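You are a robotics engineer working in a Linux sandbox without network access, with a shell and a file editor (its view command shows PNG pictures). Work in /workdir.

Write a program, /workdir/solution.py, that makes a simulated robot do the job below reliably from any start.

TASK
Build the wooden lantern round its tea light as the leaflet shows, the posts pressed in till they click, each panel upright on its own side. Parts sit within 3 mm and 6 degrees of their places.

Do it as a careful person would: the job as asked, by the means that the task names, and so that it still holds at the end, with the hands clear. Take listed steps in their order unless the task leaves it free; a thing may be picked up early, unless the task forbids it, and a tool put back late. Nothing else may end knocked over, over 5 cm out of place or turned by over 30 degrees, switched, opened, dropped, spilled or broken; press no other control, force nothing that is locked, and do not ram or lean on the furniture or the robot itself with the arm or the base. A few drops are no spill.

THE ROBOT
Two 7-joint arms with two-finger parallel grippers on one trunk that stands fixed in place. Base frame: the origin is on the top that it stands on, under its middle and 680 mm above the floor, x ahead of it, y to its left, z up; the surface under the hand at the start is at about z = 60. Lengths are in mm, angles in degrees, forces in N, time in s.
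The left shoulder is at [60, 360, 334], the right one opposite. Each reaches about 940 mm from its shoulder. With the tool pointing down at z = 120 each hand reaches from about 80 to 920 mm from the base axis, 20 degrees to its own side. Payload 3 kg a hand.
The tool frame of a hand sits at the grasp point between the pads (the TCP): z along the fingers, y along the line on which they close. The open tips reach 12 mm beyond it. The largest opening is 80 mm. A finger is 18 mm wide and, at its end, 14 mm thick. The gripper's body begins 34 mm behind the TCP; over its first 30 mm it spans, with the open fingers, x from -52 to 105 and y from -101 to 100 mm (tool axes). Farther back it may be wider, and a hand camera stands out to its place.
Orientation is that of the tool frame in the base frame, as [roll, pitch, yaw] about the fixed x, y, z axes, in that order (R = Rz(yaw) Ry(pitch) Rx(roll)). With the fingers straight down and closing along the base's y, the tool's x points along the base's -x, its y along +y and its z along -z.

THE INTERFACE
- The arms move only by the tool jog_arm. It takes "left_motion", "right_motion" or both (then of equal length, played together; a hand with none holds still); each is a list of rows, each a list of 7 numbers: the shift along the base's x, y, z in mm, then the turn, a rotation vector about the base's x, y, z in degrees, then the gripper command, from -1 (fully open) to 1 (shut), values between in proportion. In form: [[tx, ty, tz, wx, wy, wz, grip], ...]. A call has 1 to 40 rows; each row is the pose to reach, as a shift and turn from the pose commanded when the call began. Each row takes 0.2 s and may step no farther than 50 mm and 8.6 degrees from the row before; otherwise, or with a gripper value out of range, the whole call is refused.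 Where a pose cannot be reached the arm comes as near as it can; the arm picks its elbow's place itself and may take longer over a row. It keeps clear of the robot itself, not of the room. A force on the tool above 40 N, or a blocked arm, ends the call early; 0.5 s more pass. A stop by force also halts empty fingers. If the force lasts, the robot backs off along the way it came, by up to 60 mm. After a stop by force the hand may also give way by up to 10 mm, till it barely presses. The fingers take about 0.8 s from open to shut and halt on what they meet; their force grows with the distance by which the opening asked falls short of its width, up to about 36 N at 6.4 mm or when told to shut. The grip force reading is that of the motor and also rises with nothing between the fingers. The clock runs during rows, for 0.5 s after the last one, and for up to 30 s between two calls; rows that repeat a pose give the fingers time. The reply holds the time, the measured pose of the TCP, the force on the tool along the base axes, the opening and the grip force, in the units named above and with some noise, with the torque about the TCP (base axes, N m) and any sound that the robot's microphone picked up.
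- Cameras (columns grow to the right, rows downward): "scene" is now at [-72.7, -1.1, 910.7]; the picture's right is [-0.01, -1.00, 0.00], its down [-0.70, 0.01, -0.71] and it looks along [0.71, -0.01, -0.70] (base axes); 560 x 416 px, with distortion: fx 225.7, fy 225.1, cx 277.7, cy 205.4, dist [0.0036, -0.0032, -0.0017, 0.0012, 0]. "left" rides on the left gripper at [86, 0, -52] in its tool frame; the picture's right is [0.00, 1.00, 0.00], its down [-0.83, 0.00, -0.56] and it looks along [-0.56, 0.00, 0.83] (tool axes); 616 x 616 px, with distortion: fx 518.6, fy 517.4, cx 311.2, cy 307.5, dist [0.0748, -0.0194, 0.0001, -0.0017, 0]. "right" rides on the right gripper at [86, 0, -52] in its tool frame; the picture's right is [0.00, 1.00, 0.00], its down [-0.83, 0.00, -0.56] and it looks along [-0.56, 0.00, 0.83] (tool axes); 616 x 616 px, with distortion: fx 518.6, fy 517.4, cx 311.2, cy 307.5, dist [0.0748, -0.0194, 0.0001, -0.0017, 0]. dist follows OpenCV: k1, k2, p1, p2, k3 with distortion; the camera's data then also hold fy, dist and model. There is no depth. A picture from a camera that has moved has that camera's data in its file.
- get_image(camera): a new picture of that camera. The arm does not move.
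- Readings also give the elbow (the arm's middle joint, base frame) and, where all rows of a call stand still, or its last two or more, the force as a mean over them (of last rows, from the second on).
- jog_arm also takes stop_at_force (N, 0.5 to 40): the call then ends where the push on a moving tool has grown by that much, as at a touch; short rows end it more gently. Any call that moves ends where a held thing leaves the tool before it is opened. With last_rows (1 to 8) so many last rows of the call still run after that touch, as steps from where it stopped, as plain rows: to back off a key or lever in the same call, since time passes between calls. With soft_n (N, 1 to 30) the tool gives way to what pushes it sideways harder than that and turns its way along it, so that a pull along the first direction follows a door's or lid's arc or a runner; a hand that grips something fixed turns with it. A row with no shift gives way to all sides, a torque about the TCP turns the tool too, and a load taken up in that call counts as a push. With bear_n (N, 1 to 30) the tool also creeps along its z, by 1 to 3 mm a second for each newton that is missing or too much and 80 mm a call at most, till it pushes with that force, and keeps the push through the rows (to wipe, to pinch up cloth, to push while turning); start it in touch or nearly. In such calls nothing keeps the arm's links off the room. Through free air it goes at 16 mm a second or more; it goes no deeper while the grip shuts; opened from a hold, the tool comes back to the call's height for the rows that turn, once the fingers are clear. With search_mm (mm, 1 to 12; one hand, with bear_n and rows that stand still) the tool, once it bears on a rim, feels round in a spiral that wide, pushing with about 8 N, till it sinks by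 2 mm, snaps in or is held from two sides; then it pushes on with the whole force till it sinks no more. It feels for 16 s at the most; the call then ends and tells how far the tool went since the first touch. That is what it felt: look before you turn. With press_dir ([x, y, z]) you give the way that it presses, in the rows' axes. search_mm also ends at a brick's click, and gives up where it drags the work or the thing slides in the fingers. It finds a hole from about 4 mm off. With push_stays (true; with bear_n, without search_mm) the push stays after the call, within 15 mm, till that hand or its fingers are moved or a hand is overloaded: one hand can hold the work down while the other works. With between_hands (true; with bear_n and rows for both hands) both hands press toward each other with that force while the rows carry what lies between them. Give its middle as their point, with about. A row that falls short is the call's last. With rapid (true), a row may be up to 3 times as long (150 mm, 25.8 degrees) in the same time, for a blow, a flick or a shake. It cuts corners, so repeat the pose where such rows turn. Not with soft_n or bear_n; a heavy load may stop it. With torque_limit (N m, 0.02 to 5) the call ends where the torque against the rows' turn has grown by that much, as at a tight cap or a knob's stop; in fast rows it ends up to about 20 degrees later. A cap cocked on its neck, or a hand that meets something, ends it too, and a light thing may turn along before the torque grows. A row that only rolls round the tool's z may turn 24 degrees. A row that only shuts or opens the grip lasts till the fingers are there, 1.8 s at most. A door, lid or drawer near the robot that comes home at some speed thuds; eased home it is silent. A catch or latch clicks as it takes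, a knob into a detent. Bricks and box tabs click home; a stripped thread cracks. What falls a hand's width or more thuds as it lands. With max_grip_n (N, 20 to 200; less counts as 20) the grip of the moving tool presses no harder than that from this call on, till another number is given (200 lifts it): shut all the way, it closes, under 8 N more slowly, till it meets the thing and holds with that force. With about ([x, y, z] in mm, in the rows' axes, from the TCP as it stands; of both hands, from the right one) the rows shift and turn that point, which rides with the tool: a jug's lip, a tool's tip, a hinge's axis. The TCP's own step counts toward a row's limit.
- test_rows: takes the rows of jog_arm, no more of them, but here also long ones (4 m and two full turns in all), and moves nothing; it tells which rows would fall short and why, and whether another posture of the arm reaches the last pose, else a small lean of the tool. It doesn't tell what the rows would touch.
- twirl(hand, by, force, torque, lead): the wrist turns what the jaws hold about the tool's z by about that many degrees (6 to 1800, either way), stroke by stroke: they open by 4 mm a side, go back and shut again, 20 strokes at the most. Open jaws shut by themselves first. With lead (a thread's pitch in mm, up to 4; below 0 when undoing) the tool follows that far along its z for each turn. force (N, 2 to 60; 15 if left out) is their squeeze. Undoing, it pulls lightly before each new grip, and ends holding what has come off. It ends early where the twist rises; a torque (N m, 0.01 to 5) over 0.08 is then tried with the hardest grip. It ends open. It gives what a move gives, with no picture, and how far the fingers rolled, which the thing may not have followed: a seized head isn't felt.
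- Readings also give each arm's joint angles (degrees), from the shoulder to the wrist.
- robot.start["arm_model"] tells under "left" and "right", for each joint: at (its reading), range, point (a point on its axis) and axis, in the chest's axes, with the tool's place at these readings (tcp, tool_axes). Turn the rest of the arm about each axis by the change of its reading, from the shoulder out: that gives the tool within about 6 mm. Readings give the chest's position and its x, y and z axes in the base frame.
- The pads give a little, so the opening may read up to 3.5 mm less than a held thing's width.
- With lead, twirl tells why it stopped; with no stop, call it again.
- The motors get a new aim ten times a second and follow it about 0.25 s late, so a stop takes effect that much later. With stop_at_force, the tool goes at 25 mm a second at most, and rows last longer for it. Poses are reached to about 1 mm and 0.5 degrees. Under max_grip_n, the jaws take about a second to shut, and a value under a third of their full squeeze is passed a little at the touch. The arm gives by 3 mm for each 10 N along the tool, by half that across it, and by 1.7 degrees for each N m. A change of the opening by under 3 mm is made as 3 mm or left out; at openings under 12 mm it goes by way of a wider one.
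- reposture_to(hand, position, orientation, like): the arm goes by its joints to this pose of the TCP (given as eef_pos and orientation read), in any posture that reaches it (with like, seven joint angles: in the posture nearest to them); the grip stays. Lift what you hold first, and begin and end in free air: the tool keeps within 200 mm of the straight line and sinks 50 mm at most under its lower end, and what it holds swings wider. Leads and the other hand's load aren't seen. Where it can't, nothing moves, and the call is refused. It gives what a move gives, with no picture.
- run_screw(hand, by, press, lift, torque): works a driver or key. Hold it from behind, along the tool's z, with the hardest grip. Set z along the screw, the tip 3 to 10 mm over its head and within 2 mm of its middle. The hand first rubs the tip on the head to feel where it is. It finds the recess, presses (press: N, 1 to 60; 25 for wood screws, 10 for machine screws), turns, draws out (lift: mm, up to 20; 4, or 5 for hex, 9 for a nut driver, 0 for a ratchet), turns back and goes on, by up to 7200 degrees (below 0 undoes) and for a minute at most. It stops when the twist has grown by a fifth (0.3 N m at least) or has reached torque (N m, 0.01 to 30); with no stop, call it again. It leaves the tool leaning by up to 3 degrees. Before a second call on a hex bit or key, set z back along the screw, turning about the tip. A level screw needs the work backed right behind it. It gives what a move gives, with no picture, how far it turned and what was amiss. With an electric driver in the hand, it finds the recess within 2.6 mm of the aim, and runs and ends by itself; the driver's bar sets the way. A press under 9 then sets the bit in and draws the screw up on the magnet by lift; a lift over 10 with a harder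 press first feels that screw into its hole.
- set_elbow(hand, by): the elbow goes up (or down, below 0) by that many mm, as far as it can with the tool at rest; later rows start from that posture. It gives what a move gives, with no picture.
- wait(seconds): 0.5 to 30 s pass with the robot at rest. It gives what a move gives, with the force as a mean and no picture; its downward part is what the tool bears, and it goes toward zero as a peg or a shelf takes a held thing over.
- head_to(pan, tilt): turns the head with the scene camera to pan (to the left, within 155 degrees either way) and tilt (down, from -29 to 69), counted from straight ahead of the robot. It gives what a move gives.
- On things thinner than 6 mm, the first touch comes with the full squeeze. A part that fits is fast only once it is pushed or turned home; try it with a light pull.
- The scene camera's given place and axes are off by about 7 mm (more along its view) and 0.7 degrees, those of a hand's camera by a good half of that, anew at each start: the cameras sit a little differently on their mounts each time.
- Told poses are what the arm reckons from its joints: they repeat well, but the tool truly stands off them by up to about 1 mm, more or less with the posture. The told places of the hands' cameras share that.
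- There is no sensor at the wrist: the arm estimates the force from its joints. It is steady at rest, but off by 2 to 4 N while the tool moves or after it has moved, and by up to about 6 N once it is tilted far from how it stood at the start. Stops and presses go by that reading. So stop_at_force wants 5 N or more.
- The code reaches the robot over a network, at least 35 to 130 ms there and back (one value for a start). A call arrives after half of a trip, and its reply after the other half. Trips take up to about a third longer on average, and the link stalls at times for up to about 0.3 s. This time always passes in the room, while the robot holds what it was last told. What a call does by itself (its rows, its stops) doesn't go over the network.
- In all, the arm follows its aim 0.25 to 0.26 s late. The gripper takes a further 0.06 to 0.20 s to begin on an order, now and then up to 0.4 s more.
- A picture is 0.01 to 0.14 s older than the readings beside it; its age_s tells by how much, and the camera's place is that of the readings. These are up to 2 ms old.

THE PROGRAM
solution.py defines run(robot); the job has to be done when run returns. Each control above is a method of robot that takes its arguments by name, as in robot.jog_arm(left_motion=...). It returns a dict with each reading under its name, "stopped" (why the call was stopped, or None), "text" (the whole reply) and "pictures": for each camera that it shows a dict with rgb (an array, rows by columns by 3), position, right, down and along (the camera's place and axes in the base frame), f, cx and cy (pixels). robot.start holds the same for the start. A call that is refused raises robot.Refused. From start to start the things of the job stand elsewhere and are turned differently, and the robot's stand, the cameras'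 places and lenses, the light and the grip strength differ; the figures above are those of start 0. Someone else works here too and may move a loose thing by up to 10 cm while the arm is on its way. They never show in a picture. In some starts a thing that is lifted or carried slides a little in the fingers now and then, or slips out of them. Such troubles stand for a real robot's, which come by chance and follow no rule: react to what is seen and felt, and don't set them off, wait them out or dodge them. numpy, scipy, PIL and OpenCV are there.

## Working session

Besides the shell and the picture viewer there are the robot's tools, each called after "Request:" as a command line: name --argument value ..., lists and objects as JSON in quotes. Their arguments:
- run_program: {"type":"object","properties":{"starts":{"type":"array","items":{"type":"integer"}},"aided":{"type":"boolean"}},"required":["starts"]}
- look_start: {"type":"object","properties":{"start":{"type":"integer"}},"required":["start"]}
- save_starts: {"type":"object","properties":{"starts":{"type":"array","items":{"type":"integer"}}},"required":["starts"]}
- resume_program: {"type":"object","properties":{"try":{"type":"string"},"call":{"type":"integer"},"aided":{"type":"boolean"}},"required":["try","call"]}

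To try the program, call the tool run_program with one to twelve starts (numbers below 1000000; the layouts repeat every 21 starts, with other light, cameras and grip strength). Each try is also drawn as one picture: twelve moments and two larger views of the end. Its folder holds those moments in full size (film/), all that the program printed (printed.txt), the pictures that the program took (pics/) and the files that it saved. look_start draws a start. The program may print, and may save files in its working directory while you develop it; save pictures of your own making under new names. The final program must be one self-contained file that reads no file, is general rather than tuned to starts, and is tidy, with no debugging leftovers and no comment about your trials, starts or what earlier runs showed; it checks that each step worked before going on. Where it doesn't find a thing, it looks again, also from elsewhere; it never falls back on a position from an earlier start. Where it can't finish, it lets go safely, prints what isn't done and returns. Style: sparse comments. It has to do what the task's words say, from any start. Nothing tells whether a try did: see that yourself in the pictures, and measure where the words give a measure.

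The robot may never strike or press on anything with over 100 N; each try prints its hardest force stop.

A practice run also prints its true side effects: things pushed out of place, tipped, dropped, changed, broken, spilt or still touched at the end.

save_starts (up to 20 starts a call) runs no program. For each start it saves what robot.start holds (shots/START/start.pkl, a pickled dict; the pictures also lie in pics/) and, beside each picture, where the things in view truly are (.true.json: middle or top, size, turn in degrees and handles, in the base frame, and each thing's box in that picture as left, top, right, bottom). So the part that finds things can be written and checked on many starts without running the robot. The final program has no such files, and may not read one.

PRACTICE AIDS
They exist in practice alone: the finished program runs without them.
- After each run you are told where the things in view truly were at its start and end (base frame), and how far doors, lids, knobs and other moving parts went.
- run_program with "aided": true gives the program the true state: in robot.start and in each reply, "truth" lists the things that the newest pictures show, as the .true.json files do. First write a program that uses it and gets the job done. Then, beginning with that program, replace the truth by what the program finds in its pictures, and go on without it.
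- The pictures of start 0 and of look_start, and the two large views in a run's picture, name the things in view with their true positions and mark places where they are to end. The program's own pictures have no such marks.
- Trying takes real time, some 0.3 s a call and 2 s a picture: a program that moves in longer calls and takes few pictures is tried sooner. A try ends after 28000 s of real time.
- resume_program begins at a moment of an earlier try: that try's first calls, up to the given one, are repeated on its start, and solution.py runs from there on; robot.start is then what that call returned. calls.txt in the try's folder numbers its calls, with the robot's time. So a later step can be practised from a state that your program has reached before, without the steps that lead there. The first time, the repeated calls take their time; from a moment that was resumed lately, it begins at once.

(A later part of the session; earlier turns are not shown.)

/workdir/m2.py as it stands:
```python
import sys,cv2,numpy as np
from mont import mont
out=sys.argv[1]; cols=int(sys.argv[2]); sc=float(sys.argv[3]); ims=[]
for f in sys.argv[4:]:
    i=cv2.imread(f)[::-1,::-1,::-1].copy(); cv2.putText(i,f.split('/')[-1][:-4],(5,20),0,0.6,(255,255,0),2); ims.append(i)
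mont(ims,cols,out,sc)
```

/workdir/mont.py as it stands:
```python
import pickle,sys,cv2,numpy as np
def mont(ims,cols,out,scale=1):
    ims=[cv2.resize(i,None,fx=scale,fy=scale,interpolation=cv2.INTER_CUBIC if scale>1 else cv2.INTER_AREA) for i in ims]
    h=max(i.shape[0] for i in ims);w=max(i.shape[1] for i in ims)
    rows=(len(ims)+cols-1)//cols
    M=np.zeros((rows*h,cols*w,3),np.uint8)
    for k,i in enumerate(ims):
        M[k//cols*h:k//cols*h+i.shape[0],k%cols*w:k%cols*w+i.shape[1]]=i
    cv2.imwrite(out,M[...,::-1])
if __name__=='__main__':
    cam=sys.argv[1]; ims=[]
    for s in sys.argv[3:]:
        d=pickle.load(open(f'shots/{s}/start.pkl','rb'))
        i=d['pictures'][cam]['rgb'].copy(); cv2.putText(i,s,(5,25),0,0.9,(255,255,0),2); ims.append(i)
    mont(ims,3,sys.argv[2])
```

View /workdir/v/b.png

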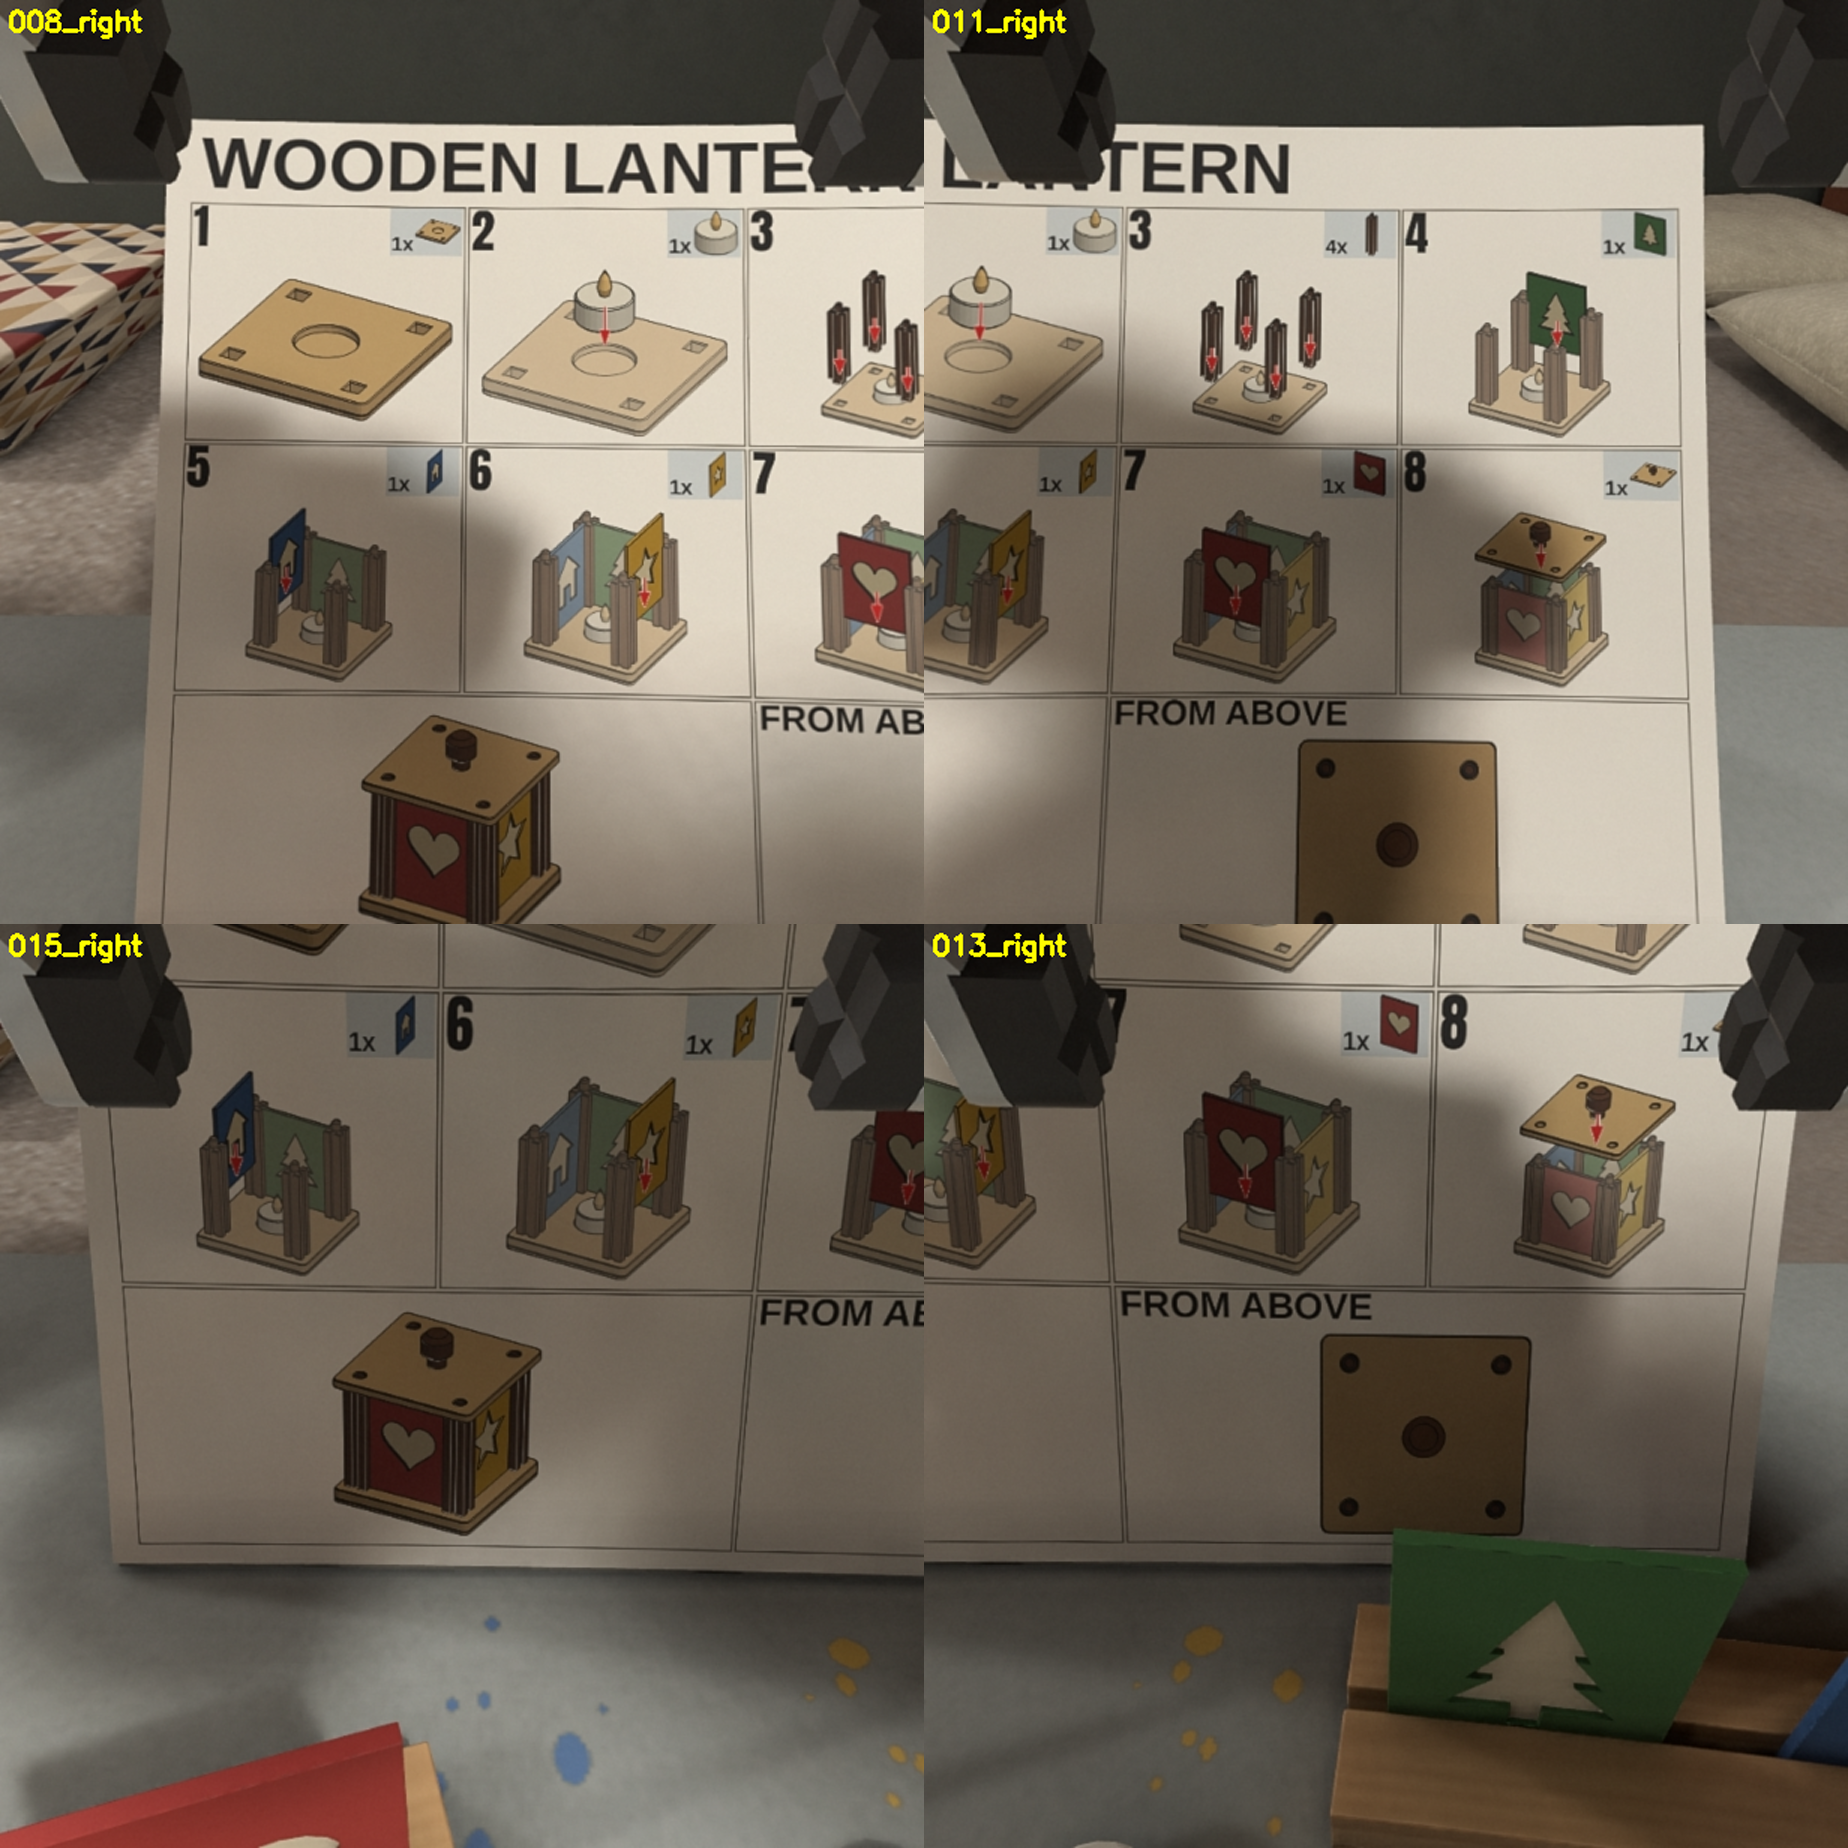

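View /workdir/v/c.png

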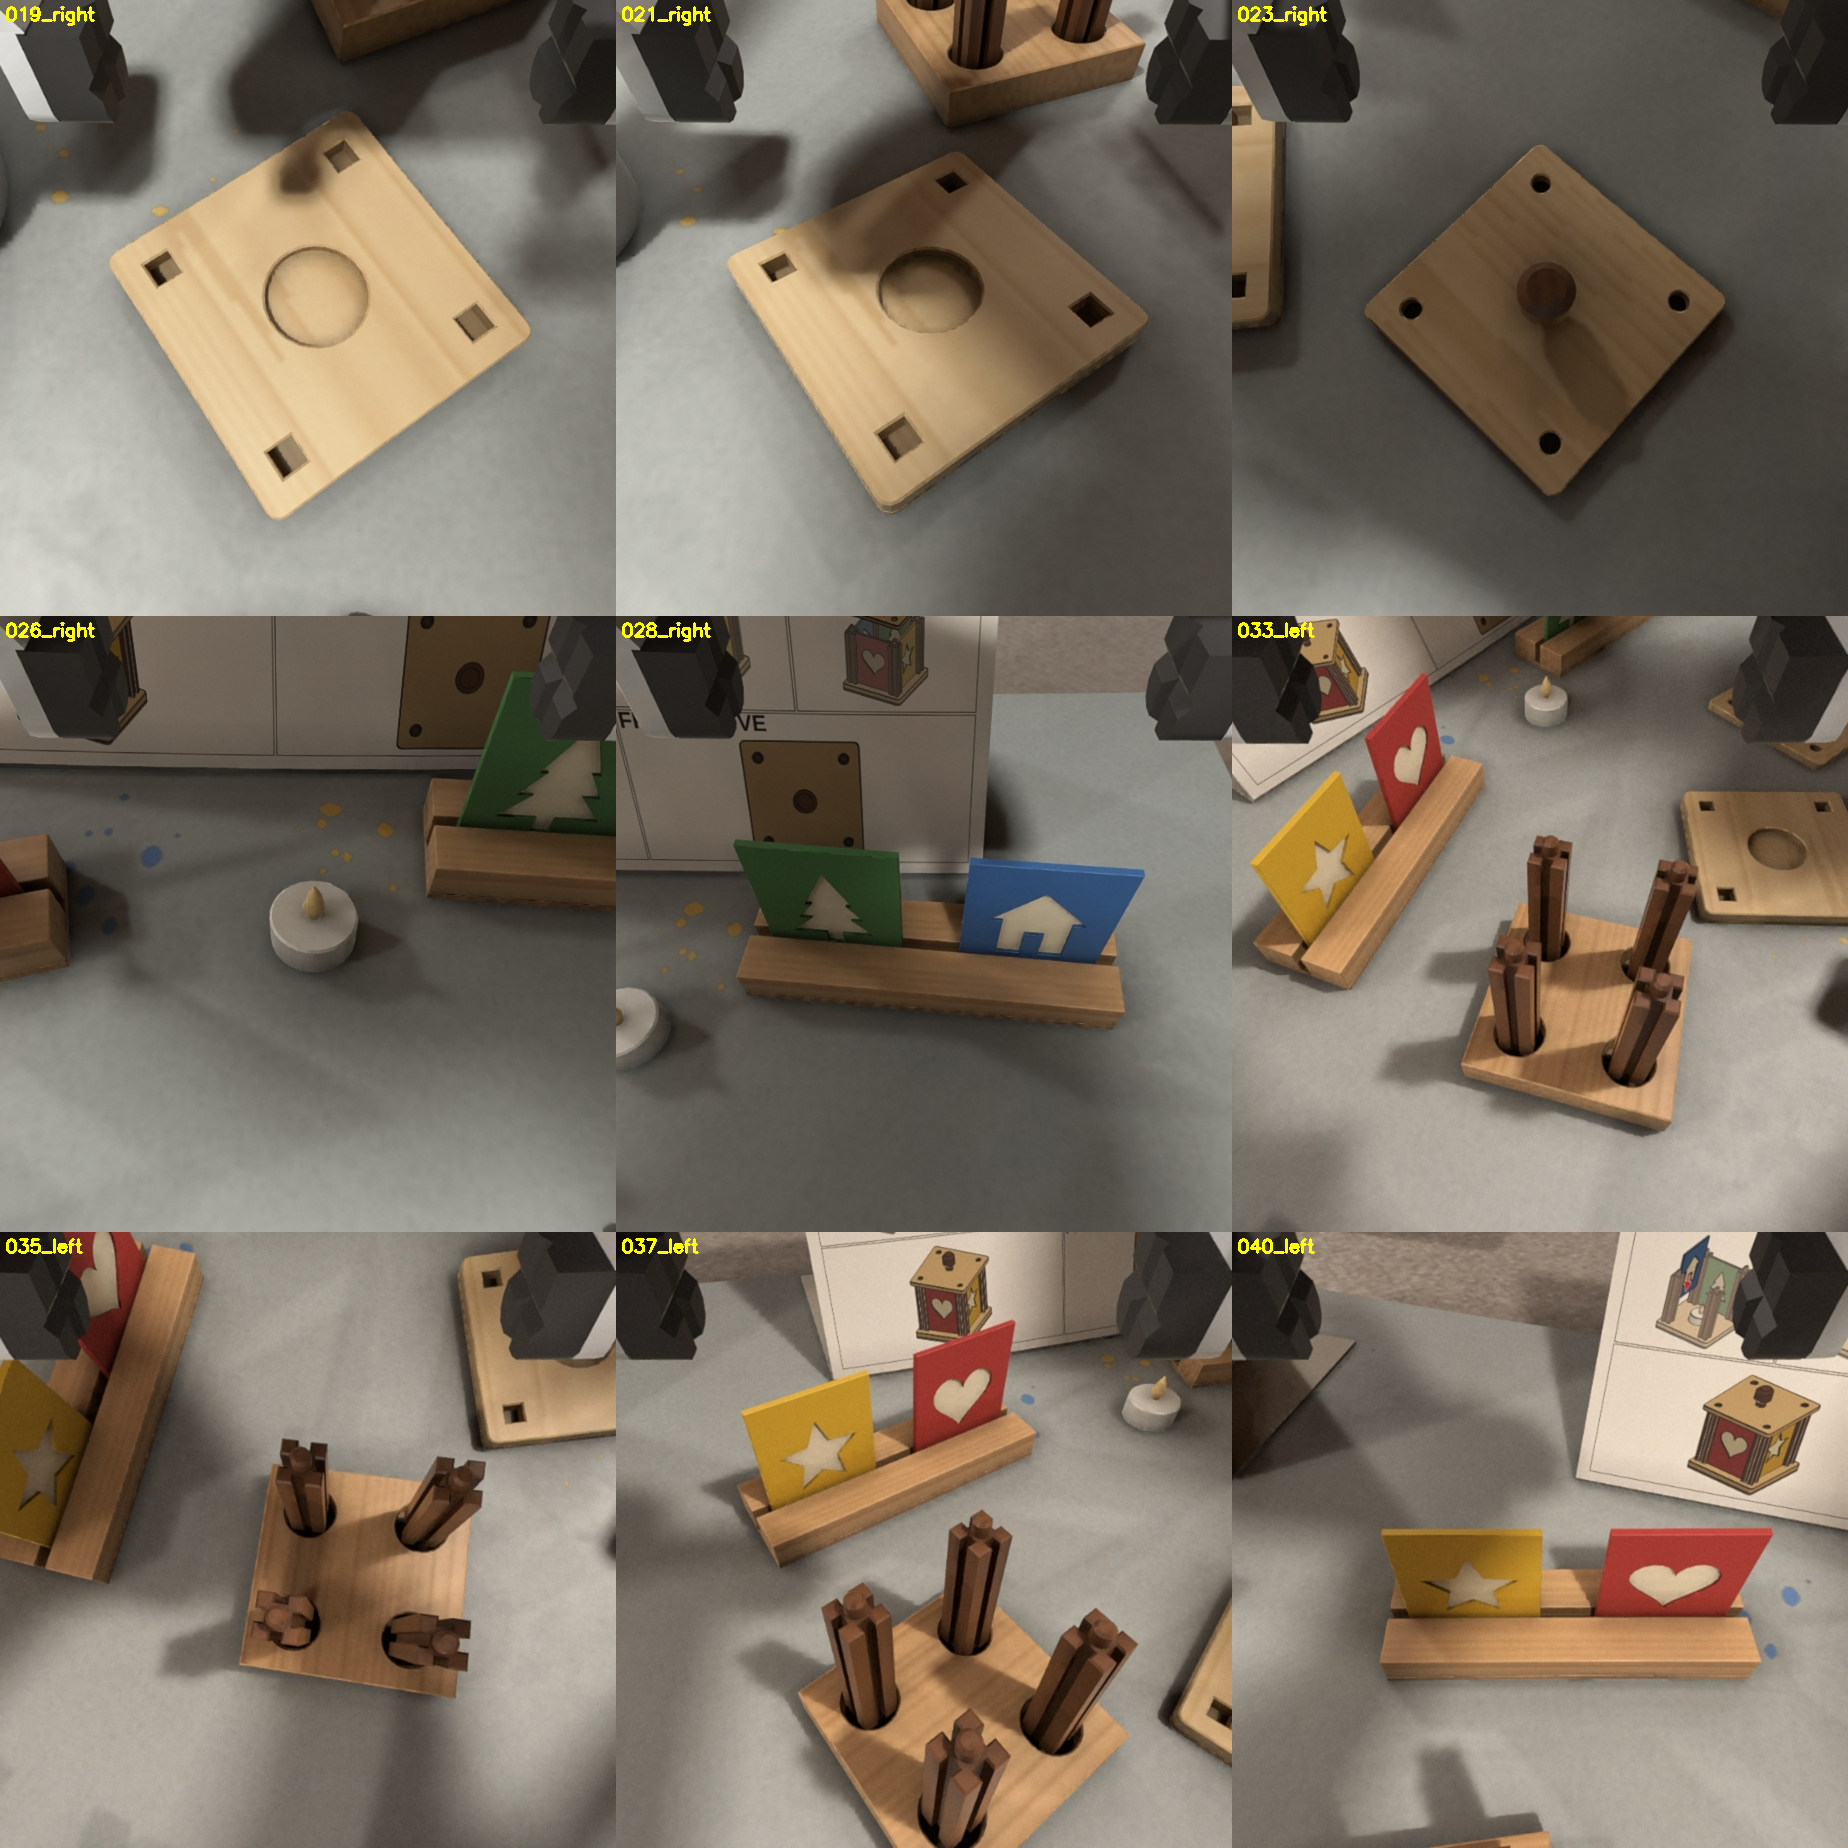

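```bash
cd /workdir; cat > solution.py <<'E'
import numpy as np, cv2, pickle
from scipy.spatial.transform import Rotation as Rot
np.set_printoptions(precision=1,suppress=True)
def down(yaw,pitch=0):
    return Rot.from_euler('xyz',[180,0,180+yaw],degrees=True).as_matrix()@Rot.from_euler('y',pitch,degrees=True).as_matrix()
LOG=[]
class Arm:
    def __init__(s,robot,name):
        s.robot,s.name=robot,name; s.r=robot.start; s.g=-1; s.sync()
    def sync(s):
        s.p=np.array(s.r[s.name+'_eef_pos']); s.R=Rot.from_euler('xyz',s.r[s.name+'_orientation'],degrees=True).as_matrix()
    def rep(s,tag):
        r=s.r;n=s.name
        print(tag,n,r['t'],s.p,r[n+'_eef_pos'],r[n+'_orientation'],r[n+'_joint angles'],'F',r[n+'_ft_force'],'w',r[n+'_width'],r[n+'_finger_force'],r['stopped'],[l for l in r['text'].split('\n') if not l.startswith(('left_','right_','chest','head','t:','left joints','right joints'))])
    def move(s,p=None,R=None,g=None,step=45,hold=0,**kw):
        p=s.p if p is None else np.array(p,float); R=s.R if R is None else R
        if g is not None: s.g=g/-40+1
        d=p-s.p; w=Rot.from_matrix(R@s.R.T).as_rotvec(degrees=True)
        n=int(max(1,np.ceil(np.linalg.norm(d)/step),np.ceil(np.linalg.norm(w)/8)))
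        rows=[[*(d*k/n),*(w*k/n),s.g] for k in range(1,n+1)]
        rows+=[rows[-1]]*hold
        s.r=s.robot.jog_arm(**{s.name+'_motion':rows},**kw)
        s.p,s.R=p,R
        s.rep('mv')
        if s.r['stopped'] or kw.get('bear_n'): s.sync()
        return s.r
    def pic(s,tag):
        r=s.robot.get_image(camera=s.name); LOG.append((tag,s.name,r)); return r
    def look(s,target,dist,yaw=0,pitch=0,tag=''):
        R=down(yaw,pitch)
        c=np.array(target)-dist*R@np.array([-.5628,0,.8266])
        s.move(c-R@np.array([86,0,-52]),R,hold=1)
        return s.pic(tag)
def run(robot):
    L=Arm(robot,'left'); A=Arm(robot,'right')
    L.move(L.p+[-50,100,150]); A.move(A.p+[0,0,120])
    A.move([450,-250,380])
    r=robot.test_rows(right_motion=[[-200,100,0,0,0,0,-1],[-300,-50,-100,0,0,0,-1],[600,0,0,0,0,0,-1]])
    print({k:v for k,v in r.items() if k!='pictures'})
    r=robot.test_rows(right_motion=[[-100,100,0,0,0,90,-1]])
    print({k:v for k,v in r.items() if k!='pictures'})
    A.r=robot.reposture_to(hand='right',position=[300,-50,300],orientation=[180,0,180+50],like=[50,-10,0,145,0,45,0]); A.sync(); A.rep('repost')
    print(A.r['text'])
    c=[242,-59,12]
    for yaw,pitch,d in [(45,34,200),(45,0,200),(0,10,200),(-45,10,200),(45,10,230),(90,10,200),(135,10,200),(180,10,210)]:
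        A.look(c,d,yaw,pitch,'base')
    A.move([242,-59,200],down(89))
    A.move([289,141,200])
    for yaw,pitch,d in [(89,34,130),(89,0,150),(44,0,150),(0,0,150),(134,0,150)]:
        A.look([289,141,100],d,yaw,pitch,'post')
    A.move([289,141,150],down(89),g=36); A.pic('pregrasp')
    A.move([289,141,88]); A.pic('pregrasp')
    A.move(g=0); A.pic('held')
    A.move([289,141,220],step=25); A.pic('held')
    A.move([330,0,250],down(45))
    L.move([480,200,330])
    L.look([330,0,170],200,-120,-35,'side')
    L.look([330,0,200],170,-135,-45,'side')
    L.move([480,300,400],down(-30))
    A.move([242+44*2**.5,-59,125]); A.pic('pre')
    A.move([242+44*2**.5,-59,100],step=10,hold=2); A.pic('pre')
    for k in range(10):
        A.move(A.p-[0,0,2],hold=2)
        if abs(A.r['right_ft_force'][2])>28: break
    A.pic('in')
    A.move(g=36); A.move(A.p+[0,0,60]); A.pic('after')
    print(A.r['truth'])
    pickle.dump(LOG,open('log.pkl','wb'))
E
```

```text
(no output)
```

Request:
run_program --starts '[7]' --aided true

```text
start 7: the program ran to its end; ended at 74 s after 66 calls; force stops 0; side effects: none; picture: runs/005_start7/film.png
truly, at the start (base frame, mm): lantern base middle [242.0, -59.0, 6.0], turned 45.0 degrees; battery tea light middle [461.0, -47.0, 18.0], turned -107.0 degrees; fir panel middle [431.0, -227.0, 49.0], turned -111.0 degrees; house panel middle [394.0, -324.0, 49.0], turned -111.0 degrees; star panel middle [395.0, 168.0, 49.0], turned -67.0 degrees; heart panel middle [436.0, 73.0, 49.0], turned -67.0 degrees; lantern roof middle [250.0, -256.0, 17.0], turned -43.0 degrees; corner post middle [230.0, 202.0, 58.0], turned -91.0 degrees; corner post middle [290.0, 201.0, 58.0], turned -91.0 degrees; corner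 post middle [229.0, 142.0, 58.0], turned -91.0 degrees; corner post middle [289.0, 141.0, 58.0], turned -91.0 degrees; panel holder middle [413.0, -276.0, 11.0], turned -111.0 degrees; leaflet middle [614.0, -60.0, 133.0], turned -90.0 degrees; panel holder middle [416.0, 121.0, 11.0], turned -67.0 degrees; letter t type middle [355.0, 360.0, 12.0], turned -97.0 degrees; leaflet middle [544.0, 600.0, 133.0], turned -90.0 degrees
truly, at the end (base frame, mm): lantern base middle [242.0, -59.0, 6.0], turned 45.0 degrees; battery tea light middle [461.0, -47.0, 18.0], turned -107.0 degrees; star panel middle [395.0, 168.0, 49.0], turned -67.0 degrees; heart panel middle [436.0, 73.0, 49.0], turned -67.0 degrees; lantern roof middle [250.0, -256.0, 17.0], turned -43.0 degrees; corner post middle [230.0, 202.0, 58.0], turned -91.0 degrees; corner post middle [290.0, 201.0, 58.0], turned -91.0 degrees; corner post middle [229.0, 142.0, 58.0], turned -91.0 degrees; corner post middle [301.0, -59.0, 58.0], turned -137.0 degrees; panel holder middle [416.0, 121.0, 11.0], turned -67.0 degrees; post holder middle [259.0, 171.0, 11.0], turned -91.0 degrees; panel holder middle [413.0, -276.0, 11.0], turned -111.0 degrees; leaflet middle [614.0, -60.0, 133.0], turned -90.0 degrees; letter t type middle [355.0, 360.0, 12.0], turned -97.0 degrees; brass heart middle [367.0, 420.0, 12.0], turned -86.0 degrees; letter e type middle [255.0, 350.0, 12.0], turned -81.0 degrees
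 [305.9, -56.8, 93.1] [179.8, 0.2, -134.9] [47.7, 4.8, 3.1, 158.0, -0.3, 17.0, 5.9] F [-0.6, -0.8, -0.8] w 35.9 0.1 None []
mv right 73.6 [304.2 -59.  142. ] [304.0, -59.4, 142.4] [179.8, 0.3, -134.9] [47.5, -5.2, 3.6, 158.8, 1.1, 26.1, 4.9] F [1.3, 0.6, 0.7] w 35.9 0.1 None []
[{'name': 'lantern base', 'centre': [242.0, -59.0, 6.0], 'size': [116.0, 116.0, 12.0], 'yaw': 45.0, 'tilt': 0, 'foot_top_z': [0.0, 12.0]}, {'name': 'battery tea light', 'centre': [461.0, -47.0, 18.0], 'size': [38.0, 38.0, 36.0], 'yaw': -107.0, 'tilt': 0, 'foot_top_z': [0.0, 36.0]}, {'name': 'fir panel', 'centre': [431.0, -227.0, 49.0], 'size': [73.0, 4.0, 89.0], 'yaw': -111.0, 'tilt': 0, 'foot_top_z': [4.0, 93.0]}, {'name': 'house panel', 'centre': [394.0, -324.0, 49.0], 'size': [73.0, 4.0, 89.0], 'yaw': -111.0, 'tilt': 0, 'foot_top_z': [4.0, 93.0]}, {'name': 'star panel', 'centre': [395.0, 168.0, 49.0], 'size': [73.0, 4.0, 89.0], 'yaw': -67.0, 'tilt': 0, 'foot_top_z': [4.0, 93.0]}, {'name': 'heart panel', 'centre': [436.0, 73.0, 49.0], 'size': [73.0, 4.0, 89.0], 'yaw': -67.0, 'tilt': 0, 'foot_top_z': [4.0, 93.0]}, {'name': 'lantern roof', 'centre': [250.0, -256.0, 17.0], 'size': [116.0, 116.0, 34.0], 'yaw': -43.0, 'tilt': 0, 'foot_top_z': [0.0, 34.0]}, {'name': 'corner post', 'centre': [230.0, 202.0, 58.0], 'size': [18.0, 18.0, 106.0], 'yaw': -91.0, 'tilt': 0, 'foot_top_z': [5.0, 111.0]}, {'name': 'corner post', 'centre': [290.0, 201.0, 58.0], 'size': [18.0, 18.0, 106.0], 'yaw': -91.0, 'tilt': 0, 'foot_top_z': [5.0, 111.0]}, {'name': 'corner post', 'centre': [229.0, 142.0, 58.0], 'size': [18.0, 18.0, 106.0], 'yaw': -91.0, 'tilt': 0, 'foot_top_z': [5.0, 111.0]}, {'name': 'corner post', 'centre': [301.0, -59.0, 58.0], 'size': [18.0, 18.0, 106.0], 'yaw': -137.0, 'tilt': 0, 'foot_top_z': [5.0, 111.0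]}, {'name': 'panel holder', 'centre': [416.0, 121.0, 11.0], 'size': [200.0, 60.0, 22.0], 'yaw': -67.0, 'tilt': 0, 'foot_top_z': [0.0, 22.0]}, {'name': 'post holder', 'centre': [259.0, 171.0, 11.0], 'size': [110.0, 110.0, 21.0], 'yaw': -91.0, 'tilt': 0, 'foot_top_z': [0.0, 21.0]}, {'name': 'panel holder', 'centre': [413.0, -276.0, 11.0], 'size': [200.0, 60.0, 22.0], 'yaw': -111.0, 'tilt': 0, 'foot_top_z': [0.0, 22.0]}, {'name': 'leaflet', 'centre': [614.0, -60.0, 133.0], 'size': [420.0, 193.0, 265.0], 'yaw': -90.0, 'tilt': 0, 'foot_top_z': [0.0, 265.0]}, {'name': 'letter t type', 'centre': [355.0, 360.0, 12.0], 'size': [16.0, 22.0, 23.0], 'yaw': -97.0, 'tilt': 0, 'foot_top_z': [0.0, 23.0]}]
```

```bash
cd /workdir; R=runs/005_start7; grep -v "^\[{'name" $R/printed.txt | sed "s/, 'truth'.*//" | cut -c1-900 | awk 'NR<=12 || NR>=40' ; ls $R $R/pics | grep -v json | tr '\n' ' '
```

```text
mv left 1.6 [547.6 376.6 485.3] [547.3, 376.8, 485.6] [-179.9, 0.1, 180.0] [1.3, -13.3, -2.9, 110.7, -0.6, 82.4, -1.5] F [-2.3, -0.8, -0.4] w 80.0 0.0 None []
mv right 2.8 [ 537.6 -299.8  427.7] [537.4, -299.7, 427.4] [-180.0, 0.0, -180.0] [3.6, -14.5, 3.2, 120.4, 0.8, 74.0, 6.6] F [-0.5, -0.7, -0.1] w 80.0 0.0 None []
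mv right 4.0 [ 450. -250.  380.] [449.6, -249.8, 379.9] [-179.9, 0.2, 179.9] [7.1, -27.4, 7.7, 138.9, 3.7, 68.2, 12.7] F [-1.4, 0.8, 0.1] w 80.0 0.1 None []
{'stopped': None, 'text': "right hand would fall short: row 2, 3 (row 2: the arm would meet the robot's body; short by 75.0 mm and 0.0 degrees; no clear posture reaches the last pose from here)", 'right hand would fall short': "row 2, 3 (row 2: the arm would meet the robot's body; short by 75.0 mm and 0.0 degrees; no clear posture reaches the last pose from here)"
{'stopped': None, 'text': 'every row is in reach', 'every row is in reach': ''
repost right 6.1 [299.6 -50.1 300.1] [299.6, -50.1, 300.1] [-179.9, 0.0, -130.0] [51.1, -25.2, 1.2, 149.4, 0.5, 55.8, 1.9] F [0.2, 0.9, 0.6] w 80.0 0.0 None []
t: 6.1
left_eef_pos: [547.5, 376.7, 485.5]
left_orientation: [-180.0, 0.0, 180.0]
left_ft_force: [-2.3, -0.2, 0.1]
left_ft_torque: [0.0, -0.2, -0.14]
left_width: 80.0
mv right 35.1 [290.6 141.  172. ] [290.8, 141.0, 171.6] [179.9, -0.1, 179.8] [66.3, 13.7, -1.0, 126.7, 0.6, 39.6, 65.0] F [0.4, 1.0, 0.4] w 80.0 0.0 None []
mv right 39.4 [287.9 142.1 172. ] [288.7, 142.5, 171.6] [180.0, 0.1, -45.8] [51.7, 14.1, 13.9, 126.5, -5.1, 39.8, -65.1] F [-0.1, 0.3, 0.2] w 80.0 0.1 None []
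mv right 41.2 [289. 141. 150.] [288.8, 141.2, 149.6] [179.9, 0.1, -91.2] [56.9, 16.3, 8.4, 127.1, -3.8, 36.8, -20.7] F [-1.3, 0.4, 1.6] w 36.3 0.0 None []
mv right 42.2 [289. 141.  88.] [289.3, 141.4, 88.0] [179.9, 0.1, -91.0] [59.5, 24.0, 5.6, 126.8, -4.5, 29.3, -20.5] F [0.5, 0.4, 0.5] w 36.3 0.0 None []
mv right 43.4 [289. 141.  88.] [289.2, 141.1, 87.9] [179.9, 0.1, -91.0] [59.4, 24.0, 5.6, 126.9, -4.5, 29.3, -20.5] F [0.5, 0.5, 0.5] w 18.1 28.2 None []
mv right 45.3 [289. 141. 220.] [288.8, 140.4, 219.5] [179.9, 0.0, -91.0] [57.3, 8.7, 8.2, 125.4, -1.6, 46.0, -22.5] F [0.4, 0.7, -1.4] w 18.1 28.7 None []
mv right 47.1 [330.   0. 250.] [330.8, -0.2, 250.2] [179.7, 0.0, -135.0] [49.9, -10.2, 3.1, 143.3, 1.1, 46.8, 7.2] F [-1.7, 0.7, -0.1] w 18.1 28.3 None []
mv left 49.0 [480. 200. 330.] [479.5, 199.8, 330.0] [179.9, 0.0, 180.0] [9.7, -17.0, 10.6, 137.1, 3.5, 59.6, 18.1] F [-2.8, 0.2, 0.7] w 80.0 0.1 None []
mv left 52.9 [373.4  75.1 247.6] [373.5, 74.8, 247.3] [180.0, 35.1, 60.0] [44.8, -13.1, -13.4, 148.9, 42.8, 51.4, -117.9] F [-3.0, -0.5, 1.6] w 80.0 0.0 None []
mv left 54.4 [379.1  49.1 255.8] [379.3, 49.5, 255.5] [180.0, 45.1, 44.9] [45.6, -3.4, -16.7, 137.7, 45.9, 68.7, -132.4] F [-3.8, -0.1, 0.9] w 80.0 0.1 None []
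mv left 57.8 [480. 300. 400.] [480.2, 300.2, 399.9] [-179.8, 0.0, 150.3] [10.1, -24.0, -1.9, 133.3, -0.6, 70.7, -21.0] F [-2.2, -2.4, -0.5] w 80.0 0.1 None []
mv right 59.1 [304.2 -59.  125. ] [304.2, -59.7, 124.9] [179.8, 0.1, -134.9] [48.0, -1.9, 2.9, 158.8, 0.8, 23.0, 5.0] F [0.5, -0.4, 0.5] w 18.1 28.3 None []
mv right 60.7 [304.2 -59.  100. ] [304.1, -59.4, 100.0] [179.8, 0.0, -134.9] [47.8, 3.1, 3.0, 158.5, 0.2, 18.4, 5.5] F [0.4, -0.7, -0.2] w 18.1 27.8 None []
mv right 62.0 [304.2 -59.   98. ] [304.2, -59.3, 98.0] [179.8, 0.0, -134.9] [47.8, 3.5, 3.0, 158.4, 0.1, 18.0, 5.5] F [0.4, -1.2, -0.2] w 18.1 27.6 None []
mv right 63.1 [304.2 -59.   96. ] [304.4, -59.3, 96.3] [179.8, 0.0, -134.9] [47.8, 3.8, 3.0, 158.4, 0.1, 17.7, 5.6] F [0.3, -0.8, 0.1] w 18.1 28.4 None []
mv right 64.2 [304.2 -59.   94. ] [304.3, -59.2, 94.0] [179.7, 0.0, -134.9] [47.8, 4.3, 3.0, 158.3, 0.2, 17.3, 5.5] F [-0.6, -0.9, 1.2] w 18.1 27.7 None []
mv right 65.4 [304.2 -59.   92. ] [304.3, -59.0, 93.8] [179.8, -0.1, -134.9] [47.8, 4.4, 3.0, 158.3, 0.1, 17.4, 5.6] F [-1.3, -1.6, 5.8] w 18.1 28.2 None []
mv right 66.5 [304.2 -59.   90. ] [304.4, -58.8, 93.8] [179.8, -0.2, -134.9] [47.8, 4.4, 3.0, 158.2, -0.1, 17.6, 5.8] F [-2.6, -2.8, 11.5] w 18.1 28.2 None []
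mv right 67.7 [304.2 -59.   88. ] [304.6, -58.1, 94.1] [179.9, -0.1, -134.9] [47.8, 4.5, 3.0, 158.1, -0.2, 17.6, 5.9] F [-3.0, -3.3, 16.8] w 18.1 27.7 None []
mv right 68.8 [304.2 -59.   86. ] [305.2, -57.9, 93.8] [179.8, 0.0, -134.9] [47.7, 4.6, 3.0, 158.0, 0.0, 17.3, 5.7] F [-3.4, -3.0, 21.5] w 18.1 28.2 None []
mv right 70.0 [304.2 -59.   84. ] [305.7, -56.9, 93.7] [179.9, 0.2, -134.9] [47.9, 4.7, 2.9, 158.0, -0.4, 17.1, 6.1] F [-2.9, -2.8, 26.1] w 18.1 28.0 None []
mv right 71.2 [304.2 -59.   82. ] [306.1, -56.6, 93.6] [179.8, 0.3, -134.9] [47.8, 4.8, 3.0, 158.0, -0.3, 17.0, 5.9] F [-3.0, -2.3, 29.1] w 18.1 27.9 None []
mv right 72.7 [304.2 -59.   82. ] [305.9, -56.8, 93.1] [179.8, 0.2, -134.9] [47.7, 4.8, 3.1, 158.0, -0.3, 17.0, 5.9] F [-0.6, -0.8, -0.8] w 35.9 0.1 None []
mv right 73.6 [304.2 -59.  142. ] [304.0, -59.4, 142.4] [179.8, 0.3, -134.9] [47.5, -5.2, 3.6, 158.8, 1.1, 26.1, 4.9] F [1.3, 0.6, 0.7] w 35.9 0.1 None []
runs/005_start7: calls.txt film film.png log.pkl pics printed.txt solution.py  runs/005_start7/pics: 000_left.png 000_right.png 000_scene.png 009_right.png 011_right.png 014_right.png 016_right.png 019_right.png 021_right.png 023_right.png 026_right.png 031_right.png 033_right.png 035_right.png 038_right.png 040_right.png 043_right.png 045_right.png 047_right.png 049_right.png 055_left.png 057_left.png 061_right.png 063_right.png 075_right.png 078_right.png 
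```

```bash
cd /workdir; P=runs/005_start7/pics; python3 m2.py v/c.png 3 1 $P/009_right.png $P/031_right.png $P/035_right.png $P/043_right.png $P/049_right.png $P/055_left.png $P/057_left.png $P/063_right.png $P/078_right.png
```

```text
(no output)
```

View /workdir/v/c.png

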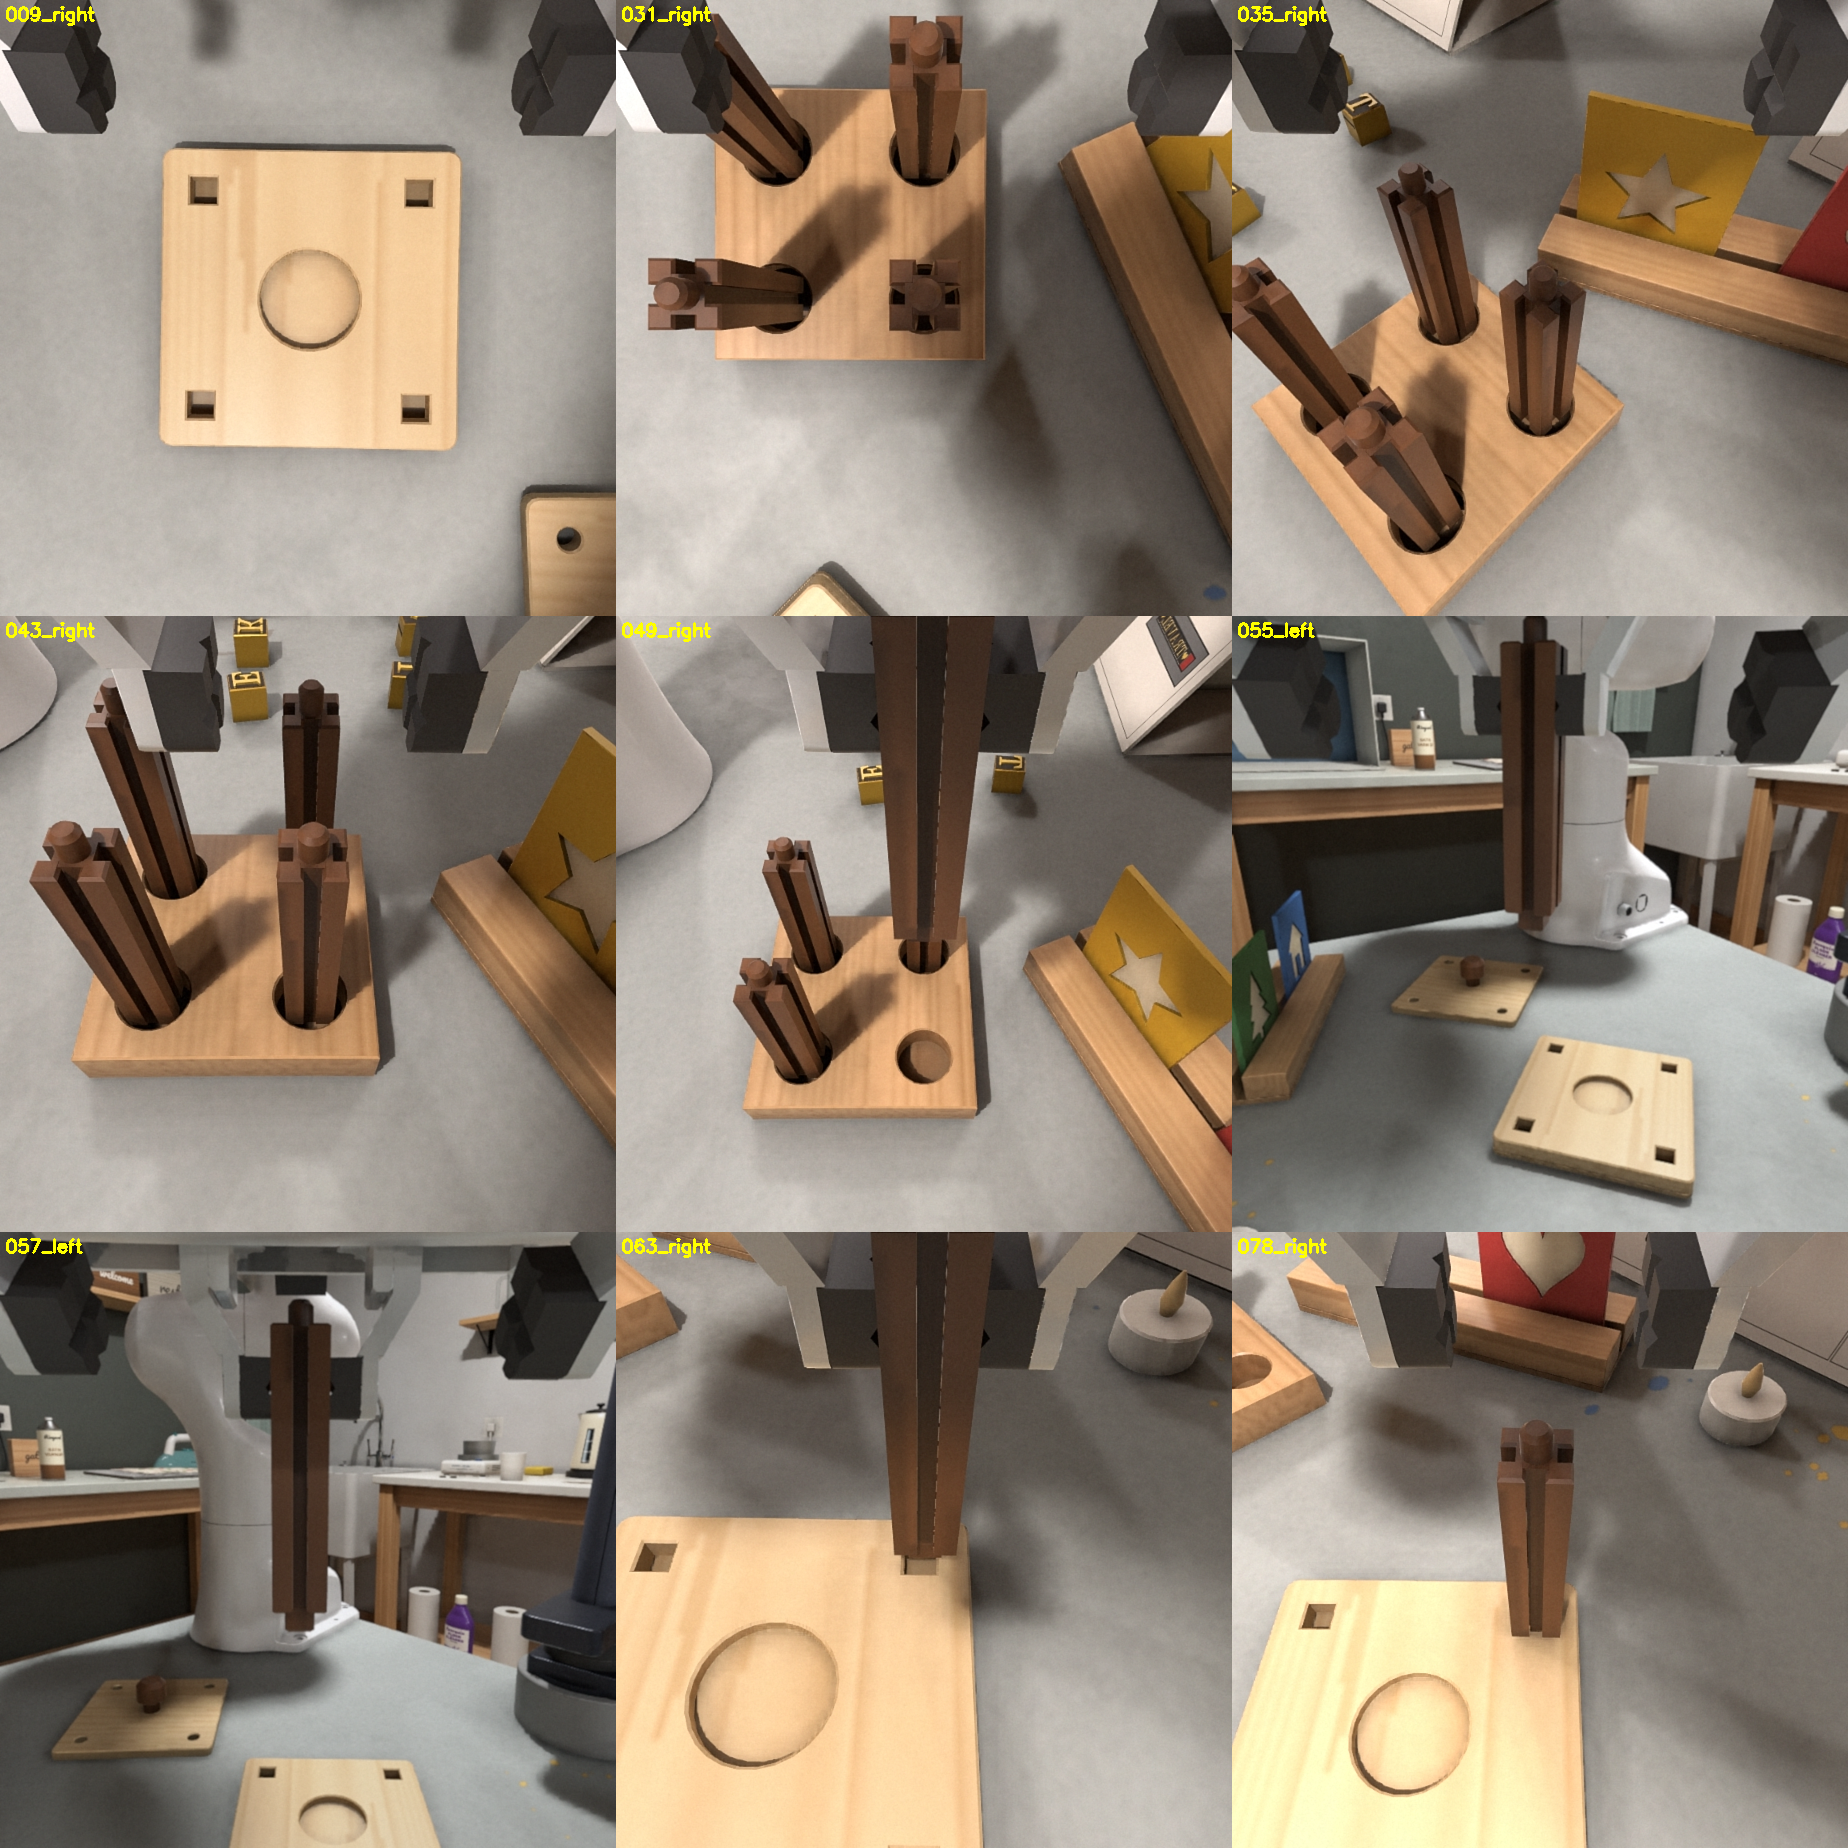

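```bash
cd /workdir; cat > crop.py <<'E'
import sys,cv2,numpy as np
from mont import mont
out=sys.argv[1]; cols=int(sys.argv[2]); ims=[]
for a in sys.argv[3:]:
    f,x,y,w=a.split(',');x,y,w=int(x),int(y),int(w)
    i=cv2.imread(f)[::-1,::-1,::-1][y:y+w,x:x+w].astype(np.float32)
    i=(np.clip(i/np.percentile(i,99.5),0,1)**0.8*255).astype(np.uint8)
    ims.append(cv2.resize(i,(480,480),interpolation=cv2.INTER_CUBIC))
mont(ims,cols,out,1)
E
P=runs/005_start7/pics; Q=runs/004_start1/pics; python3 crop.py v/a.png 3 $P/009_right.png,150,375,80 $P/031_right.png,260,245,96 $P/043_right.png,265,195,96 $P/057_left.png,260,330,80 $P/078_right.png,250,350,96 $Q/021_right.png,230,410,110 $Q/023_right.png,255,235,120 $P/055_left.png,200,330,80 $P/063_right.png,480,30,120
```

```text
(no output)
```

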